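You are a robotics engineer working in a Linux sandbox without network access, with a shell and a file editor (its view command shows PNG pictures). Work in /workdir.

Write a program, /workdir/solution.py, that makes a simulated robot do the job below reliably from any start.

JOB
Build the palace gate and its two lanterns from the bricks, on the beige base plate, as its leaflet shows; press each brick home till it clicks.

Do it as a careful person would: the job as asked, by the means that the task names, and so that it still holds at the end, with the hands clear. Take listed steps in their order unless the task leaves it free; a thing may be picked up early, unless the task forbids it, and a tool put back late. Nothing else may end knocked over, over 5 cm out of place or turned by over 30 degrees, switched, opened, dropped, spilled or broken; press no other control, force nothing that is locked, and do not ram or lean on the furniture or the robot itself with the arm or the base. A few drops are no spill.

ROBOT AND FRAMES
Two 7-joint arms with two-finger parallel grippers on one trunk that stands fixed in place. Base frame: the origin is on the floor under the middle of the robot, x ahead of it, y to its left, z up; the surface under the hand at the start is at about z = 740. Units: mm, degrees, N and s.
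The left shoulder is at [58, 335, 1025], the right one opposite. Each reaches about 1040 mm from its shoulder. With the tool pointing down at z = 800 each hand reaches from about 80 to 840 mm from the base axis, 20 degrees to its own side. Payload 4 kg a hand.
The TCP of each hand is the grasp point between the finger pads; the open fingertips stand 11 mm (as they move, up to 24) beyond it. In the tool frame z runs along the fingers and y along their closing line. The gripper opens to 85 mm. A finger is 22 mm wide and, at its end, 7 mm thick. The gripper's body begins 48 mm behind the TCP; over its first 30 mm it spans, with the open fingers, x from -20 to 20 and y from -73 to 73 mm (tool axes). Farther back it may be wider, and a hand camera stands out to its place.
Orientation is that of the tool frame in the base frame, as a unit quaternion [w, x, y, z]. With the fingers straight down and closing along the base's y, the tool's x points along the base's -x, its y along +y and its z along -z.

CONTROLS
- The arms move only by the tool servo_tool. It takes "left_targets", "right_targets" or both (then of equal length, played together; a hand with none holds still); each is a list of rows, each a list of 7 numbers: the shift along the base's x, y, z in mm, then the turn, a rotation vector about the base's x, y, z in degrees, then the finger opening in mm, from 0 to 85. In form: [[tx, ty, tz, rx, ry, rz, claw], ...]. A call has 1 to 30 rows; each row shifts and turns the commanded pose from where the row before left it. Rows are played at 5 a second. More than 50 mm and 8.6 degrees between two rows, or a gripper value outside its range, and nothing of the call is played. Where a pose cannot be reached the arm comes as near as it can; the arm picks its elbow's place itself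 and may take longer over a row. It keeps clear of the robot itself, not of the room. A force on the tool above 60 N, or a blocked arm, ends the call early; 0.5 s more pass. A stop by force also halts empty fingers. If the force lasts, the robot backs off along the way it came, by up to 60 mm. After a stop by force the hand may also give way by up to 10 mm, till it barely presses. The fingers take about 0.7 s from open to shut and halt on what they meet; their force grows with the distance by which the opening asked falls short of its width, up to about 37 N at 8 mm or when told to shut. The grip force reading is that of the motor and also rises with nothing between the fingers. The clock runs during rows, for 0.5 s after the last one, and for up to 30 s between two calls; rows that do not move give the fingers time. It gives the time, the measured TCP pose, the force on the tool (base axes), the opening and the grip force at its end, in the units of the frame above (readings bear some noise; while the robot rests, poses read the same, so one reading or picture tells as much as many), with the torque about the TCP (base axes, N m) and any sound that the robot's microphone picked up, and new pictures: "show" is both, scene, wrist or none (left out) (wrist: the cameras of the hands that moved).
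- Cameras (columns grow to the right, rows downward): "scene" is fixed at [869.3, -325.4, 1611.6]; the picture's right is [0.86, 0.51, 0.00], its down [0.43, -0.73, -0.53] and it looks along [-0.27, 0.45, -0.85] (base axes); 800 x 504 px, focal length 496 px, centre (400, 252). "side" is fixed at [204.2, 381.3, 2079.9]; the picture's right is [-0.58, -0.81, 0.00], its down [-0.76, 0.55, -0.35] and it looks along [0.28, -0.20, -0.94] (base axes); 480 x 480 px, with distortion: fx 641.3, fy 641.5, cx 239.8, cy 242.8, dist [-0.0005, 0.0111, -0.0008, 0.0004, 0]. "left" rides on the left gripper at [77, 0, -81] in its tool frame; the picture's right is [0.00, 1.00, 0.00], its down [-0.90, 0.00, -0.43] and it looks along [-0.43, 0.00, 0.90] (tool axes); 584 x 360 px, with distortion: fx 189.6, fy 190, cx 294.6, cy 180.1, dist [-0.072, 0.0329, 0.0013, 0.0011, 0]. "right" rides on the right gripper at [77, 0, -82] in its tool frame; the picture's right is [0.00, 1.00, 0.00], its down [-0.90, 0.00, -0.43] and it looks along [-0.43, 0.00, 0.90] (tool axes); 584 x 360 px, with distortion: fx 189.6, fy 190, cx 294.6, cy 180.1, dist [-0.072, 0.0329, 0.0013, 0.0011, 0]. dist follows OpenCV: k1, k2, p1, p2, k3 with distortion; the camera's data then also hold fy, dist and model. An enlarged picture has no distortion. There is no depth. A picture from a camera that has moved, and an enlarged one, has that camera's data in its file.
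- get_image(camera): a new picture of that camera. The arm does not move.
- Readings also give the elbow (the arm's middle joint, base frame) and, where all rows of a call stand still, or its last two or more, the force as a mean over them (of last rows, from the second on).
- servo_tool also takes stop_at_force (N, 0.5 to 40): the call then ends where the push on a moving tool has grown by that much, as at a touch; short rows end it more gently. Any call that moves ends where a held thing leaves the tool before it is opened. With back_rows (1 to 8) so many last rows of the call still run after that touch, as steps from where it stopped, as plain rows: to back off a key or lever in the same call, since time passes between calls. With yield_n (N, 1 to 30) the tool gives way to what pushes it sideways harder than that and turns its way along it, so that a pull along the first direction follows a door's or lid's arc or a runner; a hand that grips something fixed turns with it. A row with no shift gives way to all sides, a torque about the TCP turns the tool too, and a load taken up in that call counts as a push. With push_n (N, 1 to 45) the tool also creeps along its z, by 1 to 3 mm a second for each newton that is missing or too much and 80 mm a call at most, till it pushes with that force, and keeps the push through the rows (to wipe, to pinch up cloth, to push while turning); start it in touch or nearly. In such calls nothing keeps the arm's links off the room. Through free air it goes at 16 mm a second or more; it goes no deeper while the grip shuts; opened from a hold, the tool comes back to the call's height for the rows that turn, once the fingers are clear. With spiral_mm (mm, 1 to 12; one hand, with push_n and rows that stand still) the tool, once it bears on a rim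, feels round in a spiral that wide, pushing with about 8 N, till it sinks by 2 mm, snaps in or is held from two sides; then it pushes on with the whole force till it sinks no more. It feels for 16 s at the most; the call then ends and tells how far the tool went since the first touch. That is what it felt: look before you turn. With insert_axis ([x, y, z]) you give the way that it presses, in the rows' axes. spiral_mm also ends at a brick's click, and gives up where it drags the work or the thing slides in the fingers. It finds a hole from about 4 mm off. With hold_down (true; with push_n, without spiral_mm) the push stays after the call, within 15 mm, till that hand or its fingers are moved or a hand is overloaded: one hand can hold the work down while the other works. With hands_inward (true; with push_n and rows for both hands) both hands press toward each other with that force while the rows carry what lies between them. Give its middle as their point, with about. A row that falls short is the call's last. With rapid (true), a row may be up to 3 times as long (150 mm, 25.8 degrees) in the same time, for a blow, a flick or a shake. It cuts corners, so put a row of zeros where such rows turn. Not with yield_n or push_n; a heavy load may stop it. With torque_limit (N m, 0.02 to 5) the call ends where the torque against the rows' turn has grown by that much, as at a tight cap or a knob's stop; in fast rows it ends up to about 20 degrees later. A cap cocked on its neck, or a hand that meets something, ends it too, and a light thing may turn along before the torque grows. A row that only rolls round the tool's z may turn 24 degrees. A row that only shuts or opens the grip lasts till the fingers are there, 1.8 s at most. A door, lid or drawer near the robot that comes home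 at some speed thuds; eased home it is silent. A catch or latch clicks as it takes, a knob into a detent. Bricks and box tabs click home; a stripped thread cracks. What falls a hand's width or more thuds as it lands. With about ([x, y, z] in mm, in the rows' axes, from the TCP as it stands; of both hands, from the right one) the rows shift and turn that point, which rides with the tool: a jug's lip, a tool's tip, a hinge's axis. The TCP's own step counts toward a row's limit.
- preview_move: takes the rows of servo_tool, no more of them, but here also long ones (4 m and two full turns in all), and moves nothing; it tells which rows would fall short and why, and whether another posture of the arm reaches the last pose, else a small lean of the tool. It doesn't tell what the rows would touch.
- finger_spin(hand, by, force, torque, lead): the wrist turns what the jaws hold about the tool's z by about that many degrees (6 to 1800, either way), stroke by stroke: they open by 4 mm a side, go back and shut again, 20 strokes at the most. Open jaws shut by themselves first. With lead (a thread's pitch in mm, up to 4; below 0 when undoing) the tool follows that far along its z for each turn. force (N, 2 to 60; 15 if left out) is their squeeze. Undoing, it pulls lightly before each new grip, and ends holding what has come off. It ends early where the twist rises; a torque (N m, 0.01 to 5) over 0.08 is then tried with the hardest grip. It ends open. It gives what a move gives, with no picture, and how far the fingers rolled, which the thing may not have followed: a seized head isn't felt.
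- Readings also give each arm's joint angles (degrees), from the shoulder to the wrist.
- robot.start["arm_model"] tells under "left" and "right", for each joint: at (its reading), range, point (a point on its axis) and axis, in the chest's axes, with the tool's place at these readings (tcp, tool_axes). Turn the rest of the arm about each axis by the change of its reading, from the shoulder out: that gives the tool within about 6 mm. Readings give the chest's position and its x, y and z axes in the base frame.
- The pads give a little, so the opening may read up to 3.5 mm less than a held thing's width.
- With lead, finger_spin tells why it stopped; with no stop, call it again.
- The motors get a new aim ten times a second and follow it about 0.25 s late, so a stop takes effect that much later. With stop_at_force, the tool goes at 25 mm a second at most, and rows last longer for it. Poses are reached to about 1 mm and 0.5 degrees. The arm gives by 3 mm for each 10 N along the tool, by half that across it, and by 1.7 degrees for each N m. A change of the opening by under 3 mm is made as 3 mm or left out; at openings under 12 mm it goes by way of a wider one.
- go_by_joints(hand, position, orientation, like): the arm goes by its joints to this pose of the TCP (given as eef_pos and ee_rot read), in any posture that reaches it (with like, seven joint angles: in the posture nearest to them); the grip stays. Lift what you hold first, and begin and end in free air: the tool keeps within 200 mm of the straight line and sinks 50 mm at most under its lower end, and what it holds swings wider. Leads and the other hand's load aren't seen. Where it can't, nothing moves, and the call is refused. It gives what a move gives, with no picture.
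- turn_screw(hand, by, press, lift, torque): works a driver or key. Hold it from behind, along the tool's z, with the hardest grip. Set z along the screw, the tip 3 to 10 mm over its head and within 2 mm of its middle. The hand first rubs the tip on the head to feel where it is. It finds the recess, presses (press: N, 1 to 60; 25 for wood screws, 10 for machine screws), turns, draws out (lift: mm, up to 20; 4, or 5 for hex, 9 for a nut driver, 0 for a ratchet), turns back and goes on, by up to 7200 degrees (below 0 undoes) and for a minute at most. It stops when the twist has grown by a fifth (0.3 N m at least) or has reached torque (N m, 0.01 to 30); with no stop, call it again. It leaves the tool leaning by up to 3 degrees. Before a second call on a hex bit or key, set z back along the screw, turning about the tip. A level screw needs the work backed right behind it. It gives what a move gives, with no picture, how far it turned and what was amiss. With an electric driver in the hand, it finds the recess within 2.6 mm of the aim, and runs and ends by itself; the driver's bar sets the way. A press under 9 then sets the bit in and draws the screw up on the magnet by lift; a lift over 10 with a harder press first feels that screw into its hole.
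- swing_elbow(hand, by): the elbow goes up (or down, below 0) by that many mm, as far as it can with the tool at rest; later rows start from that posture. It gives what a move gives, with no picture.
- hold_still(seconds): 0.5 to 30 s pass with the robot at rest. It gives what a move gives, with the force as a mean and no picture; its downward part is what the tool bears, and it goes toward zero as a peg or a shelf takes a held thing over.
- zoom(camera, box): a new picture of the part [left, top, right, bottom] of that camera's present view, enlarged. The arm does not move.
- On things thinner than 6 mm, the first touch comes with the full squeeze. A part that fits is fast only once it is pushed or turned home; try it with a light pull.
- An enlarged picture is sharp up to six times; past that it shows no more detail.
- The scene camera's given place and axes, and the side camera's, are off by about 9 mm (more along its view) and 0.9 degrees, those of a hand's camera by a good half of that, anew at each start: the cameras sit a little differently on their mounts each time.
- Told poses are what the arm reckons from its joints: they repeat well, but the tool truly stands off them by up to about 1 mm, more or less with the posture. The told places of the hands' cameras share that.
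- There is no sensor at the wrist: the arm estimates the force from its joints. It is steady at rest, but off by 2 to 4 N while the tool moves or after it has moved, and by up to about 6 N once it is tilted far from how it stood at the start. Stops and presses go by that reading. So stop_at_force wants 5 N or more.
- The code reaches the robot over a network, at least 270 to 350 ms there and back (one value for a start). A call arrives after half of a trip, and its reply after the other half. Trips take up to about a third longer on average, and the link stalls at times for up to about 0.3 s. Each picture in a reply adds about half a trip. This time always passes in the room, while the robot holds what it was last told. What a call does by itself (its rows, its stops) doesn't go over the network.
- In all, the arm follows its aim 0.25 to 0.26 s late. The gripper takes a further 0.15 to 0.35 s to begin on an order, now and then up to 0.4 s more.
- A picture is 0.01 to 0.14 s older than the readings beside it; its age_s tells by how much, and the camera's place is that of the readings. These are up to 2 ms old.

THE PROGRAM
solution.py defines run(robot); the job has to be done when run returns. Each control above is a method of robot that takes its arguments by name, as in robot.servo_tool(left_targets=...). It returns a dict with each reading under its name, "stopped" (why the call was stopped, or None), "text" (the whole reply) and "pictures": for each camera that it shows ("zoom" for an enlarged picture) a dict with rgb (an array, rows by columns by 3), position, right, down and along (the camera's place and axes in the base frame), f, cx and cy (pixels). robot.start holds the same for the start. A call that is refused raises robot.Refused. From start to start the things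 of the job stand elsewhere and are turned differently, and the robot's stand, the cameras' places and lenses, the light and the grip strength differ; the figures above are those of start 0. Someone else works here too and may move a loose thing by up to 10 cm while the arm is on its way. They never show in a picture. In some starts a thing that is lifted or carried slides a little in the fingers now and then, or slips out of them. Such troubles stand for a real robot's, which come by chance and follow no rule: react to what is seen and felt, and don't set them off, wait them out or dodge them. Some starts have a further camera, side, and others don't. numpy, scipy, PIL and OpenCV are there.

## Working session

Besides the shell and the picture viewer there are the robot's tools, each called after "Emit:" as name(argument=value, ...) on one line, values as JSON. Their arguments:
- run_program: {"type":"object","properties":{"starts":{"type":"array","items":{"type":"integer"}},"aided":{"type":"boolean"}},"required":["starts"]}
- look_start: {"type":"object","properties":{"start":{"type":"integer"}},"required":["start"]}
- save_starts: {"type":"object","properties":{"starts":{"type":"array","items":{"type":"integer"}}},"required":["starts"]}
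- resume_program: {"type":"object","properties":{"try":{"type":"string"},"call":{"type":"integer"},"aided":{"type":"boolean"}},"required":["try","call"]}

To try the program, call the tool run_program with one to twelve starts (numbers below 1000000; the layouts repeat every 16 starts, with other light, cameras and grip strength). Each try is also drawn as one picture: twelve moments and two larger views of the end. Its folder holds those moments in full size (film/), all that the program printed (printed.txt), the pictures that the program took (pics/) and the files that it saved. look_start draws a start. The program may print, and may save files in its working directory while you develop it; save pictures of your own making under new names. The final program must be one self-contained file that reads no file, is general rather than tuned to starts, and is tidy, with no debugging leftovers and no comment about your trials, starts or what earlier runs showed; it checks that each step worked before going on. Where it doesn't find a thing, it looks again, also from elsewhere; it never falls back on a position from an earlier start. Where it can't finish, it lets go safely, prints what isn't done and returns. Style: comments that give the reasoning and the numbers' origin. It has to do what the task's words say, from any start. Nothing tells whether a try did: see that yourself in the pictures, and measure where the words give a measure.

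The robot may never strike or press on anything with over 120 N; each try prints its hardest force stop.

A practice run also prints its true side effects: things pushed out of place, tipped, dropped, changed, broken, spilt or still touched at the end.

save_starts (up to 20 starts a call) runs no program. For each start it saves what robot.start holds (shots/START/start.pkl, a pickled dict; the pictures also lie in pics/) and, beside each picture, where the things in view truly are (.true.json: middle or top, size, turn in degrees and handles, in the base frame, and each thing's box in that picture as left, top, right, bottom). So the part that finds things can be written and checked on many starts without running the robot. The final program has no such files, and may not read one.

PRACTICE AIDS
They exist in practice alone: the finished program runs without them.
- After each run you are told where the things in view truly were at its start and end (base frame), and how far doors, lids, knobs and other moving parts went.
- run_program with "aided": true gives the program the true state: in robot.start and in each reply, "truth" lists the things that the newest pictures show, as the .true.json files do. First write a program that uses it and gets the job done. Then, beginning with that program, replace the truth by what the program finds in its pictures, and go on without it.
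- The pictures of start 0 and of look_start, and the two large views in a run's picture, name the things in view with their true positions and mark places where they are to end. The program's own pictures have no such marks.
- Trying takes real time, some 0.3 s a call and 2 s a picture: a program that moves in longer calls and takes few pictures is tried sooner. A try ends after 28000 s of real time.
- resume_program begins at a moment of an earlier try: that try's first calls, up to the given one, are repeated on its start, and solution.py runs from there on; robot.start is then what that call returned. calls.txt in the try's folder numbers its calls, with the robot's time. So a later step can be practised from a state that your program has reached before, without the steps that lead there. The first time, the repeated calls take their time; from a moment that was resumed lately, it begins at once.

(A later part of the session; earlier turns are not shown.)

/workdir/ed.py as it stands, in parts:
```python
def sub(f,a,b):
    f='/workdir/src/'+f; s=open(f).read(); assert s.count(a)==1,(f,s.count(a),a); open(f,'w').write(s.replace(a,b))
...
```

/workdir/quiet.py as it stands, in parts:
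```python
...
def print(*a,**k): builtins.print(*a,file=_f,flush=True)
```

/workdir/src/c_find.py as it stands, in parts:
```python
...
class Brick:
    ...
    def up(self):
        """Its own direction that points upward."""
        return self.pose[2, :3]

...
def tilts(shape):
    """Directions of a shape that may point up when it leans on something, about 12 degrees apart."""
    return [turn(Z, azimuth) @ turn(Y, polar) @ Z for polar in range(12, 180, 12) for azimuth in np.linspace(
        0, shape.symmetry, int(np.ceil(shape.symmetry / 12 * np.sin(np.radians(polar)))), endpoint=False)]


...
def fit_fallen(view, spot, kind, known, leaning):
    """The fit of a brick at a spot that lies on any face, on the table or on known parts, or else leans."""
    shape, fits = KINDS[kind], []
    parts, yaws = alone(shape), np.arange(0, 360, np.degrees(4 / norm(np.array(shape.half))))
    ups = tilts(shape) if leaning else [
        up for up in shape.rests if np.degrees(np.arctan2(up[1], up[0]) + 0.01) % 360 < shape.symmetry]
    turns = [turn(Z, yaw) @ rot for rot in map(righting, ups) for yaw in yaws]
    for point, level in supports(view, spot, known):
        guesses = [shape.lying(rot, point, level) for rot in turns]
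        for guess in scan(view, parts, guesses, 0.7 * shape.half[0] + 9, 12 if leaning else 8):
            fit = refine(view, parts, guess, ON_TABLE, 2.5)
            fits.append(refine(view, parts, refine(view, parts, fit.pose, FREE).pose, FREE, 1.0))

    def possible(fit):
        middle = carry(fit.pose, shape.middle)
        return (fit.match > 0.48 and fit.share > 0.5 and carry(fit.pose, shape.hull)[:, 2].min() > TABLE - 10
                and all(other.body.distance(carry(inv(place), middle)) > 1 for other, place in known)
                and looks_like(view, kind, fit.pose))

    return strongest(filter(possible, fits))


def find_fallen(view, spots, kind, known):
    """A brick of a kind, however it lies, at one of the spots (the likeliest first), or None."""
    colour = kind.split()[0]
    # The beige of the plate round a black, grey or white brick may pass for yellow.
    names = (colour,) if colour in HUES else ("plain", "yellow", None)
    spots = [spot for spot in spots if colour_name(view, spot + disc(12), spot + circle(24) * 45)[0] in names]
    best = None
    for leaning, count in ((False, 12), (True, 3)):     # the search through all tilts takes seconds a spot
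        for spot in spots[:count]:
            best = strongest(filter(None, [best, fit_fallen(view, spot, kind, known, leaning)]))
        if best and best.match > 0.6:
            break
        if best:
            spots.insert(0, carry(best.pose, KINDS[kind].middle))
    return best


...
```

```bash
cd /workdir && cat mk.py dbg.py lib.py tf.py exp_drop.py st.py fake.py
```

```text
import sys,glob
# mk.py final | mk.py dbg [extra.py ...]
src=''.join(open(f).read() for f in sorted(glob.glob('/workdir/src/*.py')))
if sys.argv[1]=='final': src=''.join(l for l in src.splitlines(True) if '#DBG' not in l)
else: src=open('/workdir/dbg.py').read()+src+''.join(open(f).read() for f in sys.argv[2:])
open('/workdir/solution.py','w').write(src); compile(src,'solution.py','exec'); print(len(src.splitlines()),'lines')
import builtins,pickle,re,time as _time
import numpy as np
_f=open('log.txt','w'); _n=open('notes.pkl','wb'); _views=[0]
np.set_printoptions(precision=2,suppress=True,linewidth=200,legacy='1.25')
def log(*a): builtins.print(*[('%.2f'%x if isinstance(x,float) else x) for x in a],file=_f,flush=True)
def keep_view(view,pictures,opening):
    view.serial=_views[0]; _views[0]+=1
    png=cv2.imencode('.png',np.clip(view.rgb,0,255).astype(np.uint8),[cv2.IMWRITE_PNG_COMPRESSION,1])[1].tobytes()
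    pickle.dump(dict(tag='view',n=view.serial,png=png,f=view.f,centre=view.centre,camera=view.camera,hand=view.hand,tool=view.tool,opening=opening),_n); _n.flush()
    log('    view',view.serial)
def note(tag,view,parts,fit,**k):
    names={id(s):k for k,s in KINDS.items()}; names[id(PLATE)]='plate'
    pickle.dump(dict(tag=tag,n=view.serial,camera=view.camera,parts=[(names[id(s)],l) for s,l in parts],pose=fit.pose if fit else None,match=fit.match if fit else 0,**k),_n); _n.flush()
import glob,pickle,time
def log(*a): pass
def note(*a,**k): pass
def keep_view(*a): pass
for _f in sorted(glob.glob('/workdir/src/[a-y]_*.py')): exec(compile(open(_f).read(),_f,'exec'))
def campose(p): 
    R=np.stack([p['right'],p['down'],p['along']],1); u,_,vt=np.linalg.svd(R); return pose(p['position'],u@vt)
def toolpose(st,h):
    q=st[h+'_ee_rot']; return pose(st[h+'_eef_pos'],Rotation.from_quat([*q[1:],q[0]]).as_matrix())
def mkview(es):
    rgb,f,c=stitch([e['pic'] for e in es]); e=es[0]
    return View(rgb,f,c,campose(e['pic']),e['cam'],toolpose(e['state'],e['cam']))
def load(s):
    L=pickle.load(open(f'/workdir/data/s{s}.pkl','rb'))
    sv=[mkview([e for e in L[1:] if e['tag']==t]) for t in ('survey377','survey137','survey-277','survey-37')]
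    cal=[mkview([e]) for e in L[1:] if e['tag']=='cal']
    return L[0]['truth'],sv,cal
def draw(view,fits,k=1,crop=None,labels=None):
    im=cv2.resize(np.clip(view.rgb,0,255).astype(np.uint8)[:,:,::-1],None,fx=k,fy=k,interpolation=cv2.INTER_CUBIC)
    for i,f in enumerate(fits):
        if len(f.points)<12: continue
        px=(view.project(f.points)+.5)*k-.5
        for p,w in zip(px,f.weights): cv2.circle(im,tuple(int(round(v*8)) for v in p),6 if k>1 else 3,(0,255,0) if w>.4 else (255,0,255),-1,cv2.LINE_AA,3)
        if labels: cv2.putText(im,labels[i],(int(px[:,0].min()),int(px[:,1].min())-3),0,.45,(255,255,0),1,cv2.LINE_AA)
    if crop is not None: im=im[crop[1]*k:crop[3]*k,crop[0]*k:crop[2]*k]
    return im

def notes(run):
    out=[]; f=open(f'/workdir/runs/{run}/notes.pkl','rb')
    try:
        while True: out.append(pickle.load(f))
    except Exception: pass
    return out
def noteview(N,n,camera=None):
    e=next(x for x in N if x['tag']=='view' and x['n']==n)
    v=View(cv2.imdecode(np.frombuffer(e['png'],np.uint8),1),e['f'],e['centre'],e['camera'] if camera is None else camera,e['hand'],e['tool'])
    v.hiders=[(s,e['tool']) for s in hand_solids(e['opening'])]; v.opening=e['opening']
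    return v
def noteparts(e): return [(PLATE if k=='plate' else KINDS[k],l) for k,l in e['parts']]
np.set_printoptions(precision=2,suppress=True,linewidth=180,legacy='1.25')
from lib import *
import sys
def plate_fit(v,e):
    parts=noteparts(e); g=scan(v,parts,spun(e['plate'],(-2,0,2)),7,1,True)
    return refine(v,parts,refine(v,parts,g[0] if g else e['plate'],FREE[[0,1,2,5]],2.0,(30,30,1,30)).pose,FREE,.8,(30,30,1,.2,.2,30))
def search(v,e,extra):
    pf=plate_fit(v,e); P=pf.pose if pf.match>.45 else e['plate']
    known=[(s,P@l) for s,l in noteparts(e)]+[(KINDS[k],p) for k,p in e['bricks']+extra]
    hid=v.hiders; v.hiders=hid+[(s.bounds,p) for s,p in known[len(e['parts']):]]
    cov=list(covered_spots(Fit(v,noteparts(e),P)))
    v.hiders=hid
    spots=[s for s in list(busy_spots(v,known,.07))+cov if norm(s[:2]-e['point'][:2])<250 and s[0]>280 and LEAFLET.distance(carry(inv(e['fixtures'][0]),(*s[:2],743)))>-5]
    spots.sort(key=lambda s:norm(s[:2]-e['point'][:2]))
    v.hiders=hid+[(s.body,p) for s,p in known[1:]]
    f=find_fallen(v,spots,e['kind'],known)
    v.hiders=hid
    return f,spots
if __name__=='__main__':
  ims=[]
  for run in sys.argv[2:]:
    N=notes('016_start'+run); E=[e for e in N if e['tag']=='drop']; extra=[]
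    for t in sorted({e['trial'] for e in E}):
        res=[]; t0=time.time()
        for e in [e for e in E if e['trial']==t]:
            v=noteview(N,e['n'],e['camera'])
            f,sp=search(v,e,extra); st=''
            res.append((f,st,len(sp)))
            c=carry(f.pose,KINDS[e['kind']].middle) if f else np.array([*e['point'][:2],750.]); px=np.clip(v.project(c).astype(int),0,v.size)
            im=draw(v,[f] if f else [],2)
            for s in sp: cv2.circle(im,tuple((v.project(s)*2).astype(int)),6,(255,0,0),2)
            r=140 if f else 490
            im=cv2.resize(cv2.copyMakeBorder(im,500,500,500,500,0)[px[1]*2+500-r:px[1]*2+500+r,px[0]*2+500-r:px[0]*2+500+r],(240,240),interpolation=cv2.INTER_AREA)
            cv2.putText(im,'%s.%d %s %s%.2f'%(run,t,e['kind'],st,f.match if f else 0),(3,14),0,.45,(0,255,255),1,cv2.LINE_AA); ims.append(im)
        sh=KINDS[e['kind']]; fs=[r[0] for r in res if r[0]]
        d=(norm(carry(fs[0].pose,sh.middle)-carry(fs[1].pose,sh.middle)),angle_between(fs[0].pose[:3,2],fs[1].pose[:3,2])) if len(fs)==2 else (99,99)
        good=d[0]<6 and d[1]<8
        if good: del ims[-2:]
        print(run,t,e['kind'],' | '.join('%s%d '%r[1:]+('%.2f e%.0f low %.0f'%(r[0].match,r[0].evidence,carry(r[0].pose,sh.hull)[:,2].min()-740) if r[0] else '-') for r in res),
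              'd %.1f %.0f'%d,'upz %.2f'%strongest(fs).pose[2,2] if fs else '','%.0fs'%(time.time()-t0),'' if good else '***',flush=True)
        if fs and strongest(fs).match>.5: extra.append((e['kind'],strongest(fs).pose))
  while len(ims)%8: ims.append(ims[0]*0)
  cv2.imwrite(f'v/{sys.argv[1]}.png',np.vstack([np.hstack(ims[i:i+8]) for i in range(0,len(ims),8)]))

def run(robot):
    job = Job(robot); job.survey()
    rng = np.random.default_rng(int(abs(job.plate[0, 3] * 100)))
    global MODEL
    full = MODEL; MODEL = full[:int(rng.integers(2, 8))]
    job.build(); MODEL = full
    for trial in range(11):
        try:
            order = [job.bricks[i] for i in rng.permutation(len(job.bricks))]
            ways = ((b, h, g) for b in order for h in sorted(job.hands, key=lambda h: h.parked) for g in fetching_grips(b.kind)[:12]
                    if can_take(h.arm, b.pose, g, job.room(h, b)))
            brick, hand, grip = next(ways)
            job.take(Plan(0, hand, brick, grip, None, False))
            on_plate = trial % 3 == 1
            spots = job.free_spots(brick)
            for _ in range(40):
                p = carry(job.plate, rng.uniform(-1, 1, 3) * (85, 70, 0)) if on_plate else spots[rng.integers(len(spots))][1]
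                height = 6 + 19.2 * (MODEL[job.built - 1][1][2, 3] // 19 + 1) + rng.uniform(25, 50) if on_plate else rng.uniform(60, 140)
                lean = rng.uniform(-15, 15) if on_plate else rng.uniform(-60, 60)
                tool = pose((*p[:2], TABLE + height + 35), turn(Z, rng.uniform(0, 360)) @ turn(X, 0 if on_plate else rng.uniform(-40, 40)) @ turn(Y, lean) @ DOWN)
                found = postures(hand.arm, [tool], hand.balls(), job.room(hand), 10)
                if found and route(hand.arm, (hand.tool, hand.swivel), (tool, found[1]), hand.balls(), job.room(hand, now=True)): break
            job.travel(hand, tool, found[1])
            point = carry(hand.tool @ hand.held[1], brick.shape.middle)
            hand.let_go(70)
            log("DROP", trial, brick.kind, point, on_plate, lean)
            for headings in ((180, 230, 130), (270, 90, 300, 60)):
                stop = job.viewpoint(hand, point, 220, headings)
                if stop:
                    job.travel(hand, *stop)
                    view = hand.look_wide()
                    note("drop", view, job.assembly(), None, plate=job.plate, point=point, kind=brick.kind, trial=trial, bricks=[(b.kind, b.pose) for b in job.bricks], fixtures=[p for _, p in job.fixtures])
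        except Setback as e:
            log("SETBACK", 0, e)
            try:
                if e.point is not None: job.recover(e)
            except Setback as e: log("SETBACK2", e)
        except StopIteration: break
    for hand in job.hands: job.rest(hand)
import sys,re,glob
for d in sorted(glob.glob(f'runs/{sys.argv[1]}_*')):
    L=open(d+'/log.txt').read().splitlines(); o=[]; cur=''
    for l in L:
        if l.startswith('PLAN'): o.append(cur); w=l.split(); cur=w[1]+('' if 'final' in l else 'r')+':'
        elif l.startswith('LANDED'): cur+='L'
        elif l.startswith('   P '): last=l.split()[1]
        elif l.startswith('PUSHED'): cur+=last+('' if 'clicks 1' in l else 'x' if 'clicks 0' in l else 'cc'); grip=l.split()[-1]
        elif l.startswith('ONTOP'): cur+='T'+last
        elif l.startswith('SETBACK'): cur+=' <%s>'%l.split(' ',2)[2][:45]
    print(d[9:],'grip',grip,' '.join(o+[cur]))
from lib import *
import lib,sys
class Refused(Exception): pass
class Robot:
    Refused=Refused
    def __init__(s):
        s.start=pickle.load(open('shots/0/start.pkl','rb')); s.t=0; s.calls=0; s.high=0
        s.arm={h:Arm(h,(60,330*k,1025)) for h,k in (('left',1),('right',-1))}
        s.tool={h:toolpose(s.start,h) for h in s.arm}; s.sw={h:s.arm[h].swivel(s.tool[h],np.array(s.start[h+'_elbow'])) for h in s.arm}; s.op={h:85. for h in s.arm}; s.width=31.7
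    def reply(s):
        r={'stopped':None,'time':s.t}; s.calls+=1
        for h,T in s.tool.items():
            x,y,z,w=Rotation.from_matrix(T[:3,:3]).as_quat(); q=s.arm[h].joints(T,s.sw[h])
            r.update({h+'_eef_pos':T[:3,3].copy(),h+'_ee_rot':[w,x,y,z],h+'_force':[0,0,0],h+'_opening':s.op[h] or s.width,h+'_elbow':s.arm[h].places(q)[0][0],h+'_ft_torque':0,h+'_grip_force':0})
        return r
    def servo_tool(s,**k):
        for h in s.arm:
            for r in k.get(h+'_targets',[]):
                s.tool[h]=pose(s.tool[h][:3,3]+r[:3],turn(r[3:6])@s.tool[h][:3,:3]); s.op[h]=r[6]; s.t+=.2
        s.t+=.9; return s.reply()
    def go_by_joints(s,hand,position,orientation,like):
        a=s.arm[hand]; q0=a.joints(s.tool[hand],s.sw[hand]); e,_,T=a.places(np.array(like))
        s.tool[hand]=pose(position,Rotation.from_quat([*orientation[1:],orientation[0]]).as_matrix()); s.sw[hand]=a.swivel(s.tool[hand],e[0])
        s.t+=1.3+abs(q0-like).max()/25; return s.reply()
W=pickle.load(open('data/world.pkl','rb'))
class B(Brick):
    def __init__(s,k,p): s.kind,s.shape,s.pose,s.quality=k,KINDS[k],p,1
def mkjob(s):
    w=W[s]; r=Robot(); j=Job(r)
    j.fixtures=[(LEAFLET,w['leaflet']),(WALL,w['wall'] if w['wall'] is not None else flat(600,560,740,0))]
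    j.bricks=[B(k,p) for k,p,q in w['bricks']]; j.plate=w['plate']
    j.ground=cv2.convexHull(np.float32([b.middle for b in j.bricks]+list(carry(j.plate,PLATE.body.corners)))[:,:2].copy())
    return r,j
if __name__=='__main__':
  for s in map(int,sys.argv[1:]) if sys.argv[1:] else range(16):
    r,j=mkjob(s); t=time.time(); out=[]
    try:
        for h,y in zip(j.hands,(377,-37)): j.travel(h,pose((590,y,1000),turn(Z,90*h.arm.side)@DOWN))
        for h in j.hands[::-1]:
            j.rest(j.other(h)); n=0
            for headings,height in (((280,260,300),150),((190,170,210),125),((90,110,70),150)):
                st=j.viewpoint(h,j.plate[:2,3],height,headings)
                if st: j.travel(h,*st); n+=1
            out.append('cal%d'%n)
        j.plate=min(symmetric(PLATE,j.plate),key=j.effort)
        j.sight=lambda h,b:True; j.measure_held=lambda h:None; j.measure_seat=lambda h,l:j.plate@l; j.push_home=lambda h,l:setattr(h,"clicks",1) or 3; j.feel_for_studs=lambda h,home,r:h.move(shifted(home,Z*3))
        while j.built<20:
            p=j.plan(); r.width=p.grip.width
            out.append((p.hand.name[0].upper() if p.final else '['+p.hand.name[0])+('%d'%p.grip.lean if p.grip.lean else '')+('r%d'%p.grip.roll if p.grip.roll else '')+('w' if p.grip.width>40 else '')+('' if p.final else ' '+p.brick.kind.replace(' ','')[:7]+']'))
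            j.take(p); (j.seat if p.final else j.put_down)(p)
            if len(out)>45: break
    except Setback as e: out.append('SETBACK '+str(e))
    print(s,'cpu %.0f sim %.0f calls %d'%(time.time()-t,r.t,r.calls),' '.join(out))
```

```bash
cd /workdir && cat ed.py && python3 - <<'E'
from ed import *
sub('src/c_find.py','''    ups = tilts(shape) if leaning else [
        up for up in shape.rests if np.degrees(np.arctan2(up[1], up[0]) + 0.01) % 360 < shape.symmetry]
''','''    ups = tilts(shape) if leaning else [
        up for up in shape.rests if up[2] or np.degrees(np.arctan2(up[1], up[0]) + 0.01) % 360 < shape.symmetry]
''')
sub('src/c_find.py','if best and best.match > 0.6:\n            break\n        if best:','if best and best.match > 0.68:\n            break\n        if best:')
E
(time python3 tf.py a 11 9 12 > o1.txt) 2>&1 | grep real & (python3 tf.py b 8 13 14 > o2.txt); wait; cat o1.txt o2.txt
```

```text
def sub(f,a,b):
    f='/workdir/src/'+f; s=open(f).read(); assert s.count(a)==1,(f,s.count(a),a); open(f,'w').write(s.replace(a,b))
def cut(f,a,b,new=''):
    f='/workdir/src/'+f; s=open(f).read(); assert s.count(a)==1,(f,s.count(a),a); i=s.index(a); j=len(s) if b is None else s.index(b,i); open(f,'w').write(s[:i]+new+s[j:])
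real	4m31.249s
11 0 black slope 14 0.62 e36 low -3 | 10 0.64 e39 low -2 d 1.4 1 upz -0.00 6s 
11 1 black slope 13 0.70 e47 low 5 | 12 0.71 e38 low 7 d 2.9 8 upz 1.00 8s ***
11 2 orange 2x2 4 0.95 e99 low 1 | 13 0.92 e95 low 0 d 0.7 1 upz -1.00 7s 
11 3 white round 8 0.62 e22 low 4 | 9 0.71 e31 low -1 d 4.8 1 upz 0.00 5s 
11 4 yellow round 6 0.84 e62 low 6 | 4 0.77 e57 low 6 d 0.6 0 upz 0.98 2s 
11 5 black cap 8 0.83 e72 low -2 | 4 0.75 e60 low -0 d 1.5 1 upz 1.00 3s 
11 6 black cap 8 0.80 e68 low 1 | 11 0.88 e79 low -4 d 3.9 5 upz -0.99 15s 
11 7 white round 5 0.73 e40 low -0 | 5 0.66 e34 low -1 d 0.8 0 upz 0.00 2s 
11 8 yellow 2x2 12 0.72 e65 low -2 | 14 0.72 e41 low -0 d 1.5 0 upz -0.00 2s 
11 9 red 2x2 20 0.75 e70 low -1 | 19 0.77 e68 low -0 d 0.9 0 upz -0.00 1s 
11 10 orange 2x2 6 0.67 e28 low 8 | 4 0.80 e79 low 7 d 4.8 19 upz -0.33 2s ***
9 0 black cap 6 0.78 e58 low -3 | 7 0.78 e65 low -2 d 2.1 1 upz -1.00 13s 
9 1 white round 13 0.51 e13 low -10 | 8 0.62 e16 low -0 d 51.4 173 upz 0.00 10s ***
9 2 red 2x2 2 0.62 e25 low -7 | 3 0.93 e95 low -3 d 3.5 89 upz -1.00 2s ***
9 4 red 2x2 14 0.90 e80 low -1 | 8 0.87 e86 low -3 d 1.5 0 upz -1.00 7s 
9 5 black slope 5 0.64 e29 low -6 | 3 0.63 e38 low -1 d 13.6 65 upz 1.00 25s ***
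9 6 orange 2x2 15 - | 13 - d 99.0 99  0s ***
9 7 teal 2x4 7 0.67 e26 low -1 | 16 0.93 e146 low -1 d 8.9 93 upz -1.00 7s ***
9 8 black slope 6 0.63 e45 low 0 | 11 0.81 e70 low -1 d 1.3 2 upz 0.98 5s 
9 9 orange 2x2 7 0.71 e35 low 1 | 10 0.72 e64 low -1 d 1.3 180 upz 0.00 1s ***
9 10 black slope 10 0.77 e94 low -1 | 18 0.66 e38 low 10 d 103.5 133 upz -0.91 56s ***
12 0 red 2x2 11 0.84 e89 low -1 | 12 0.87 e84 low -2 d 0.8 1 upz 1.00 1s 
12 1 black cap 13 0.77 e64 low -1 | 12 0.78 e68 low -1 d 0.9 1 upz -0.82 15s 
12 2 orange 2x2 6 0.64 e51 low -1 | 7 0.67 e51 low -0 d 0.4 0 upz -0.00 1s 
12 3 teal 2x6 13 0.91 e204 low 0 | 10 0.93 e213 low 0 d 0.5 0 upz -1.00 54s 
12 4 red 2x2 13 0.74 e38 low 1 | 12 0.75 e70 low -1 d 3.0 1 upz -0.01 1s 
12 5 orange 2x2 7 0.83 e82 low -0 | 12 0.87 e88 low -0 d 0.4 0 upz -0.62 4s 
12 6 yellow 2x2 10 0.74 e66 low 2 | 15 0.67 e55 low -0 d 2.6 1 upz -0.01 1s 
12 8 white round 10 - | 10 0.77 e19 low 2 d 99.0 99 upz -0.00 13s ***
12 10 red 2x2 10 0.80 e59 low -1 | 11 0.86 e78 low -1 d 0.4 1 upz 0.00 1s 
8 0 black cap 9 0.50 e20 low -9 | 8 0.58 e35 low -5 d 2.5 32 upz -0.96 16s ***
8 1 black slope 9 0.77 e94 low -1 | 6 0.66 e69 low -2 d 0.5 1 upz -0.91 6s 
8 2 black slope 12 0.79 e95 low -1 | 8 0.77 e92 low -1 d 0.5 0 upz -0.91 7s 
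8 3 red 2x2 11 0.78 e78 low 10 | 11 0.79 e79 low 10 d 0.6 1 upz 1.00 1s 
8 4 teal 2x4 7 0.86 e142 low -0 | 14 0.80 e125 low -1 d 0.9 1 upz 1.00 2s 
8 5 yellow round 14 0.87 e52 low -2 | 8 0.86 e50 low -1 d 1.3 0 upz -1.00 7s 
8 6 black slope 8 0.86 e98 low -3 | 10 0.87 e112 low -1 d 1.8 3 upz -0.91 7s 
8 7 red 2x2 5 0.81 e74 low 10 | 12 0.80 e72 low 11 d 0.5 1 upz 1.00 1s 
8 8 orange 2x2 13 - | 9 - d 99.0 99  0s ***
8 9 black slope 13 0.68 e44 low -1 | 10 0.59 e30 low 2 d 110.8 77 upz 1.00 36s ***
8 10 orange 2x2 9 0.85 e91 low -1 | 8 0.63 e20 low 4 d 16.5 99 upz 1.00 3s ***
13 0 yellow 2x2 9 0.56 e26 low 6 | 13 - d 99.0 99 upz -0.02 9s ***
13 1 red 2x2 3 0.63 e35 low -8 | 9 0.89 e90 low 0 d 5.5 89 upz -1.00 4s ***
13 2 teal 2x4 14 0.63 e50 low -1 | 9 0.92 e157 low -0 d 20.5 90 upz -1.00 14s ***
13 3 orange 2x2 7 0.73 e69 low -2 | 7 0.79 e77 low -2 d 0.6 0 upz -0.00 1s 
13 4 black slope 5 0.61 e41 low -1 | 8 0.74 e62 low 0 d 1.9 1 upz 1.00 3s 
13 5 red 2x2 15 0.90 e91 low -1 | 7 0.91 e81 low -1 d 0.7 5 upz -1.00 7s 
13 7 teal 2x6 6 0.90 e216 low -0 | 11 0.68 e131 low 1 d 2.9 14 upz 0.93 3s ***
13 8 black slope 9 0.84 e61 low -1 | 10 0.68 e50 low -2 d 0.7 2 upz 1.00 6s 
13 10 black slope 10 0.75 e54 low 10 | 9 0.65 e48 low 11 d 0.6 2 upz 1.00 6s 
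14 0 teal 2x4 11 0.87 e141 low -0 | 4 0.89 e147 low -0 d 1.0 3 upz -1.00 28s 
14 1 red 2x2 10 0.67 e40 low -8 | 15 0.88 e77 low -0 d 7.2 95 upz -1.00 4s ***
14 2 red 2x2 15 0.93 e96 low -0 | 16 0.50 e14 low 14 d 31.9 60 upz -1.00 6s ***
14 3 black slope 16 0.77 e64 low -5 | 10 0.73 e57 low -2 d 2.4 4 upz 1.00 8s 
14 4 black slope 10 0.66 e47 low -1 | 10 0.67 e47 low -1 d 0.5 2 upz 0.69 66s 
14 5 orange 2x2 10 0.88 e88 low 0 | 13 0.68 e36 low -5 d 2.8 93 upz -1.00 4s ***
14 6 black slope 12 0.69 e62 low 2 | 9 0.80 e94 low 1 d 2.7 4 upz -0.95 100s 
14 8 black cap 9 0.75 e54 low 6 | 11 0.70 e53 low 1 d 5.0 8 upz -1.00 16s ***
14 10 yellow round 18 0.50 e12 low -4 | 14 0.64 e23 low 0 d 162.5 148 upz -0.01 4s ***Traceback (most recent call last):
  File "<stdin>", line 2, in <module>
  File "/workdir/ed.py", line 2, in sub
    f='/workdir/src/'+f; s=open(f).read(); assert s.count(a)==1,(f,s.count(a),a); open(f,'w').write(s.replace(a,b))
                           ~~~~^^^
FileNotFoundError: [Errno 2] No such file or directory: '/workdir/src/src/c_find.py'
```

```bash
cd /workdir && python3 - <<'E'
from ed import *
sub('c_find.py','''    ups = tilts(shape) if leaning else [
        up for up in shape.rests if np.degrees(np.arctan2(up[1], up[0]) + 0.01) % 360 < shape.symmetry]
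''','''    ups = tilts(shape) if leaning else [
        up for up in shape.rests if up[2] or np.degrees(np.arctan2(up[1], up[0]) + 0.01) % 360 < shape.symmetry]
''')
sub('c_find.py','if best and best.match > 0.6:\n            break\n        if best:','if best and best.match > 0.68:\n            break\n        if best:')
E
(python3 tf.py a 11 9 12 > o1.txt) & (python3 tf.py b 8 13 14 > o2.txt); wait; cat o1.txt o2.txt | grep -c . ; cat o1.txt o2.txt | grep '\*\*\*'
```

```text
59
11 1 black slope 13 0.70 e47 low 5 | 12 0.71 e38 low 7 d 2.9 8 upz 1.00 8s ***
9 1 white round 13 0.51 e13 low -10 | 8 0.62 e16 low -0 d 51.4 173 upz 0.00 16s ***
9 5 black slope 5 0.64 e29 low -6 | 3 0.69 e46 low -10 d 21.4 62 upz 1.00 50s ***
9 6 orange 2x2 15 - | 13 - d 99.0 99  0s ***
9 9 orange 2x2 7 0.71 e35 low 1 | 10 0.72 e64 low -1 d 1.3 180 upz 0.00 1s ***
9 10 black slope 10 0.77 e94 low -1 | 17 0.66 e38 low 10 d 103.5 133 upz -0.91 53s ***
12 8 white round 10 - | 10 0.77 e19 low 2 d 99.0 99 upz -0.00 14s ***
8 0 black cap 9 0.59 e33 low 5 | 8 0.58 e35 low -5 d 8.0 18 upz -0.96 16s ***
8 8 orange 2x2 13 - | 9 - d 99.0 99  0s ***
8 9 black slope 13 0.68 e44 low -1 | 10 0.59 e30 low 2 d 110.8 77 upz 1.00 54s ***
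8 10 orange 2x2 9 0.85 e91 low -1 | 8 0.63 e20 low 4 d 16.5 99 upz 1.00 2s ***
13 0 yellow 2x2 9 0.56 e25 low -6 | 13 - d 99.0 99 upz -0.02 7s ***
13 5 red 2x2 14 0.90 e91 low -1 | 7 0.76 e68 low -1 d 1.7 10 upz -1.00 1s ***
13 7 teal 2x6 6 0.90 e216 low -0 | 11 0.68 e131 low 1 d 2.9 14 upz 0.93 4s ***
14 2 red 2x2 15 0.93 e96 low -0 | 16 0.50 e14 low 14 d 31.9 60 upz -1.00 2s ***
14 10 yellow round 18 0.50 e12 low -4 | 14 0.64 e23 low 0 d 162.5 148 upz -0.01 8s ***
```

```bash
cd /workdir && python3 -c "
import cv2,numpy as np
a,b=cv2.imread('v/a.png'),cv2.imread('v/b.png'); cv2.imwrite('v/t.png',np.vstack([a,b])); print(a.shape,b.shape)"
```

```text
(480, 1920, 3) (720, 1920, 3)
```

View /workdir/v/t.png

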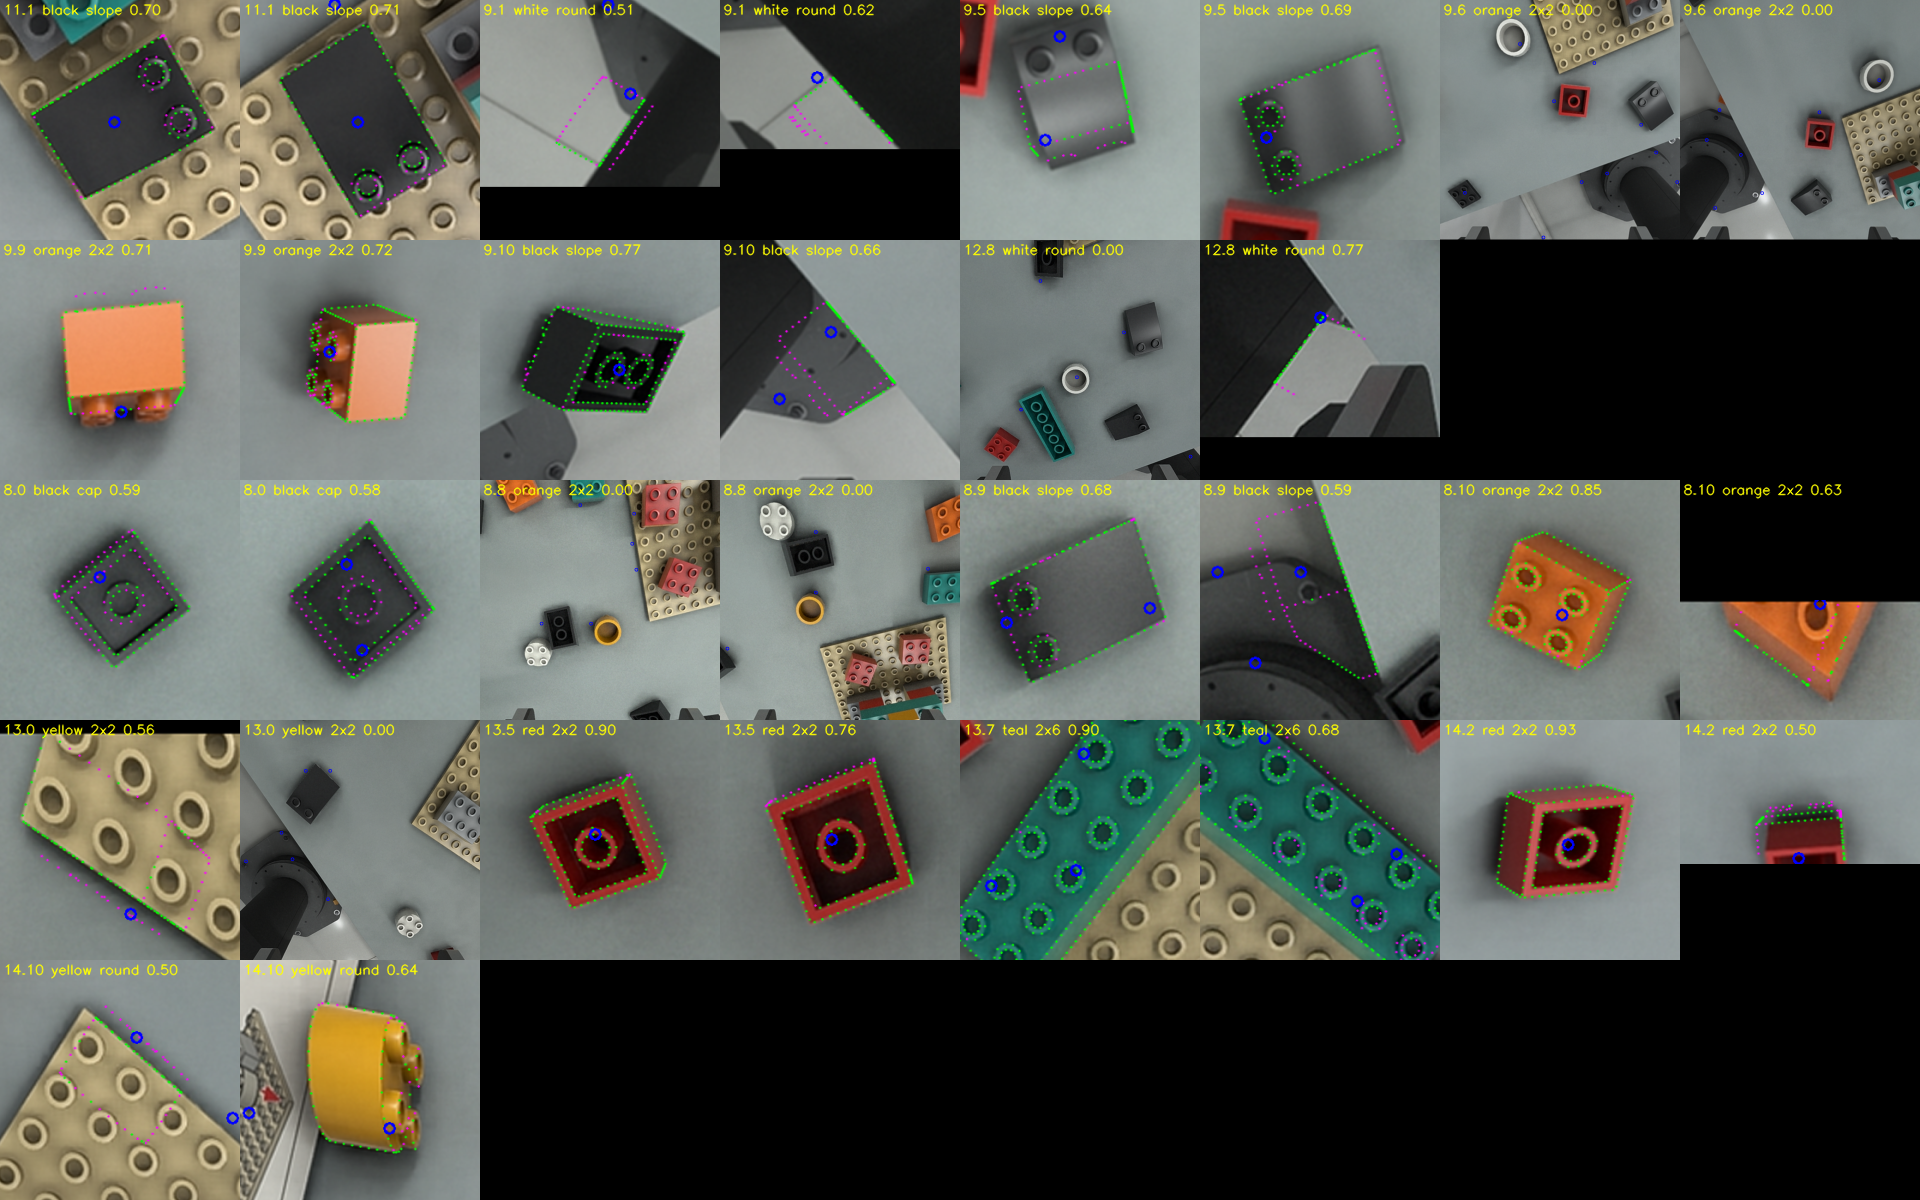

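```bash
cd /workdir && grep -h -B4 "refused" runs/016_*/log.txt | cut -c1-330 | head -30; grep -h "^PLAN" runs/015_*/log.txt | grep -v "lean 0 0" | cut -c1-130 | head -40; grep -h "^touch" runs/015_*/log.txt | head -20 | tr '\n' ';'; grep -h -o "'heard': '[^']*'" runs/01[56]_*/log.txt | sort | uniq -c
```

```text
    l 523.70 [728.7 288.9 802.5] F [0.2 0.  1.3] T [-0.06, 0.14, -0.09] op 31.70 26.90 sw 3 
    view 73
held 0.77 [-0.88 -0.22 25.36] d [-0.87 -0.22  0.96] [-0.12 -0.63  0.37]
travel left [[578.0, -141.0, 889.0]]
SETBACK 0 the left arm refused a move (it found no way there; nothing moved)
PLAN 1 grey 2x3 [451.04 -24.91 749.6 ] left final lean 15 0 w 32 cost 22
PLAN 3 red 2x2 [ 486.35 -157.27  749.6 ] left final lean 10 0 w 32 cost 18
PLAN 4 teal 2x6 [674.47 417.27 749.6 ] left final lean -10 0 w 32 cost 22
PLAN 4 teal 2x6 [697.96 338.08 749.6 ] left final lean 5 0 w 32 cost 15
PLAN 5 yellow 2x2 [ 562.54 -211.75  749.6 ] left final lean 10 0 w 32 cost 13
PLAN 7 black slope [758.65 368.33 749.6 ] left final lean 10 0 w 32 cost 19
PLAN 8 red 2x2 [560.79 331.84 749.6 ] left final lean 5 0 w 32 cost 11
PLAN 9 red 2x2 [ 660.78 -190.36  749.6 ] right final lean 10 0 w 32 cost 20
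PLAN 10 teal 2x4 [533.12 193.04 749.6 ] right final lean 5 0 w 32 cost 18
PLAN 10 teal 2x4 [608.48  83.33 749.6 ] right final lean 20 0 w 32 cost 29
PLAN 11 black slope [749.05 191.91 749.6 ] left final lean 5 0 w 32 cost 20
PLAN 12 black slope [ 789.94 -213.1   749.6 ] right [ 767. -204.] lean 8 0 w 48 cost 41
PLAN 12 black slope [ 767.  -204.   749.6] right final lean 10 0 w 32 cost 21
PLAN 13 yellow round [ 595.75 -294.98  749.6 ] right final lean 10 0 w 32 cost 17
PLAN 15 white round [783.02 268.16 749.6 ] left [641. 111.] lean 8 0 w 32 cost 35
PLAN 15 white round [641.  111.  749.6] right final lean 5 0 w 32 cost 17
PLAN 17 orange 2x2 [584.1  443.14 749.6 ] left [641. 111.] lean -16 0 w 32 cost 43
PLAN 17 orange 2x2 [641.  111.  749.6] right final lean 5 0 w 32 cost 19
PLAN 19 black cap [592.25 183.07 743.2 ] right final lean 10 0 w 32 cost 14
PLAN 17 orange 2x2 [428.55 421.92 749.6 ] left final lean -5 0 w 32 cost 13
PLAN 13 yellow round [772.83 -82.3  749.6 ] right final lean 10 0 w 32 cost 18
PLAN 15 white round [745.05  39.77 749.6 ] left final lean 10 0 w 32 cost 14
PLAN 17 orange 2x2 [569.23 426.47 749.6 ] left final lean -5 0 w 32 cost 16
PLAN 19 black cap [772.41 162.03 743.2 ] left final lean 10 0 w 32 cost 18
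PLAN 1 grey 2x3 [782.4 397.  749.6] left [725. 384.] lean 0 10 w 48 cost 41
PLAN 15 white round [317.67 350.92 749.6 ] left final lean -5 0 w 32 cost 11
PLAN 17 orange 2x2 [376.03 448.09 749.6 ] left final lean -10 0 w 32 cost 22
PLAN 0 grey 2x3 [494.55 146.46 749.6 ] left final lean 5 0 w 32 cost 11
PLAN 4 teal 2x6 [633.51 421.71 749.6 ] left final lean -5 0 w 32 cost 12
PLAN 13 yellow round [ 447.25 -294.64  749.6 ] right final lean 5 0 w 32 cost 16
PLAN 18 black cap [784.65 229.28 743.2 ] left final lean 5 0 w 32 cost 14
PLAN 5 yellow 2x2 [ 699.17 -158.82  749.6 ] right final lean 5 0 w 32 cost 12
PLAN 6 black slope [769.19 422.6  749.6 ] left final lean 5 0 w 32 cost 15
PLAN 7 black slope [790.21  91.46 749.6 ] left final lean 15 0 w 32 cost 28
PLAN 9 red 2x2 [672.73 -50.93 749.6 ] left final lean -5 0 w 32 cost 12
PLAN 1 grey 2x3 [785.95 144.25 749.6 ] left final lean 10 0 w 32 cost 22
PLAN 14 white round [772.01 -70.5  749.6 ] right final lean -15 0 w 32 cost 19
PLAN 15 white round [798.24 331.57 749.6 ] left final lean 10 0 w 32 cost 19
PLAN 17 orange 2x2 [759.76 218.71 749.6 ] left final lean 5 0 w 32 cost 10
PLAN 0 grey 2x3 [493.35  75.52 749.6 ] right final lean 5 0 w 32 cost 13
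touch -3.12 2.22;touch -3.47 2.22;touch -3.62 2.22;touch -3.22 2.22;touch -3.62 2.22;touch -2.87 2.22;touch -3.12 2.22;touch -3.12 2.22;touch -4.09 2.22;touch -3.52 2.22;touch -3.22 2.22;touch -3.02 2.22;touch -2.92 2.22;touch -2.82 2.22;    178 'heard': 'click'
      1 'heard': 'click, pop, click'
      1 'heard': 'pop'
     26 'heard': 'thud'
      1 'heard': 'thud, thud'
```

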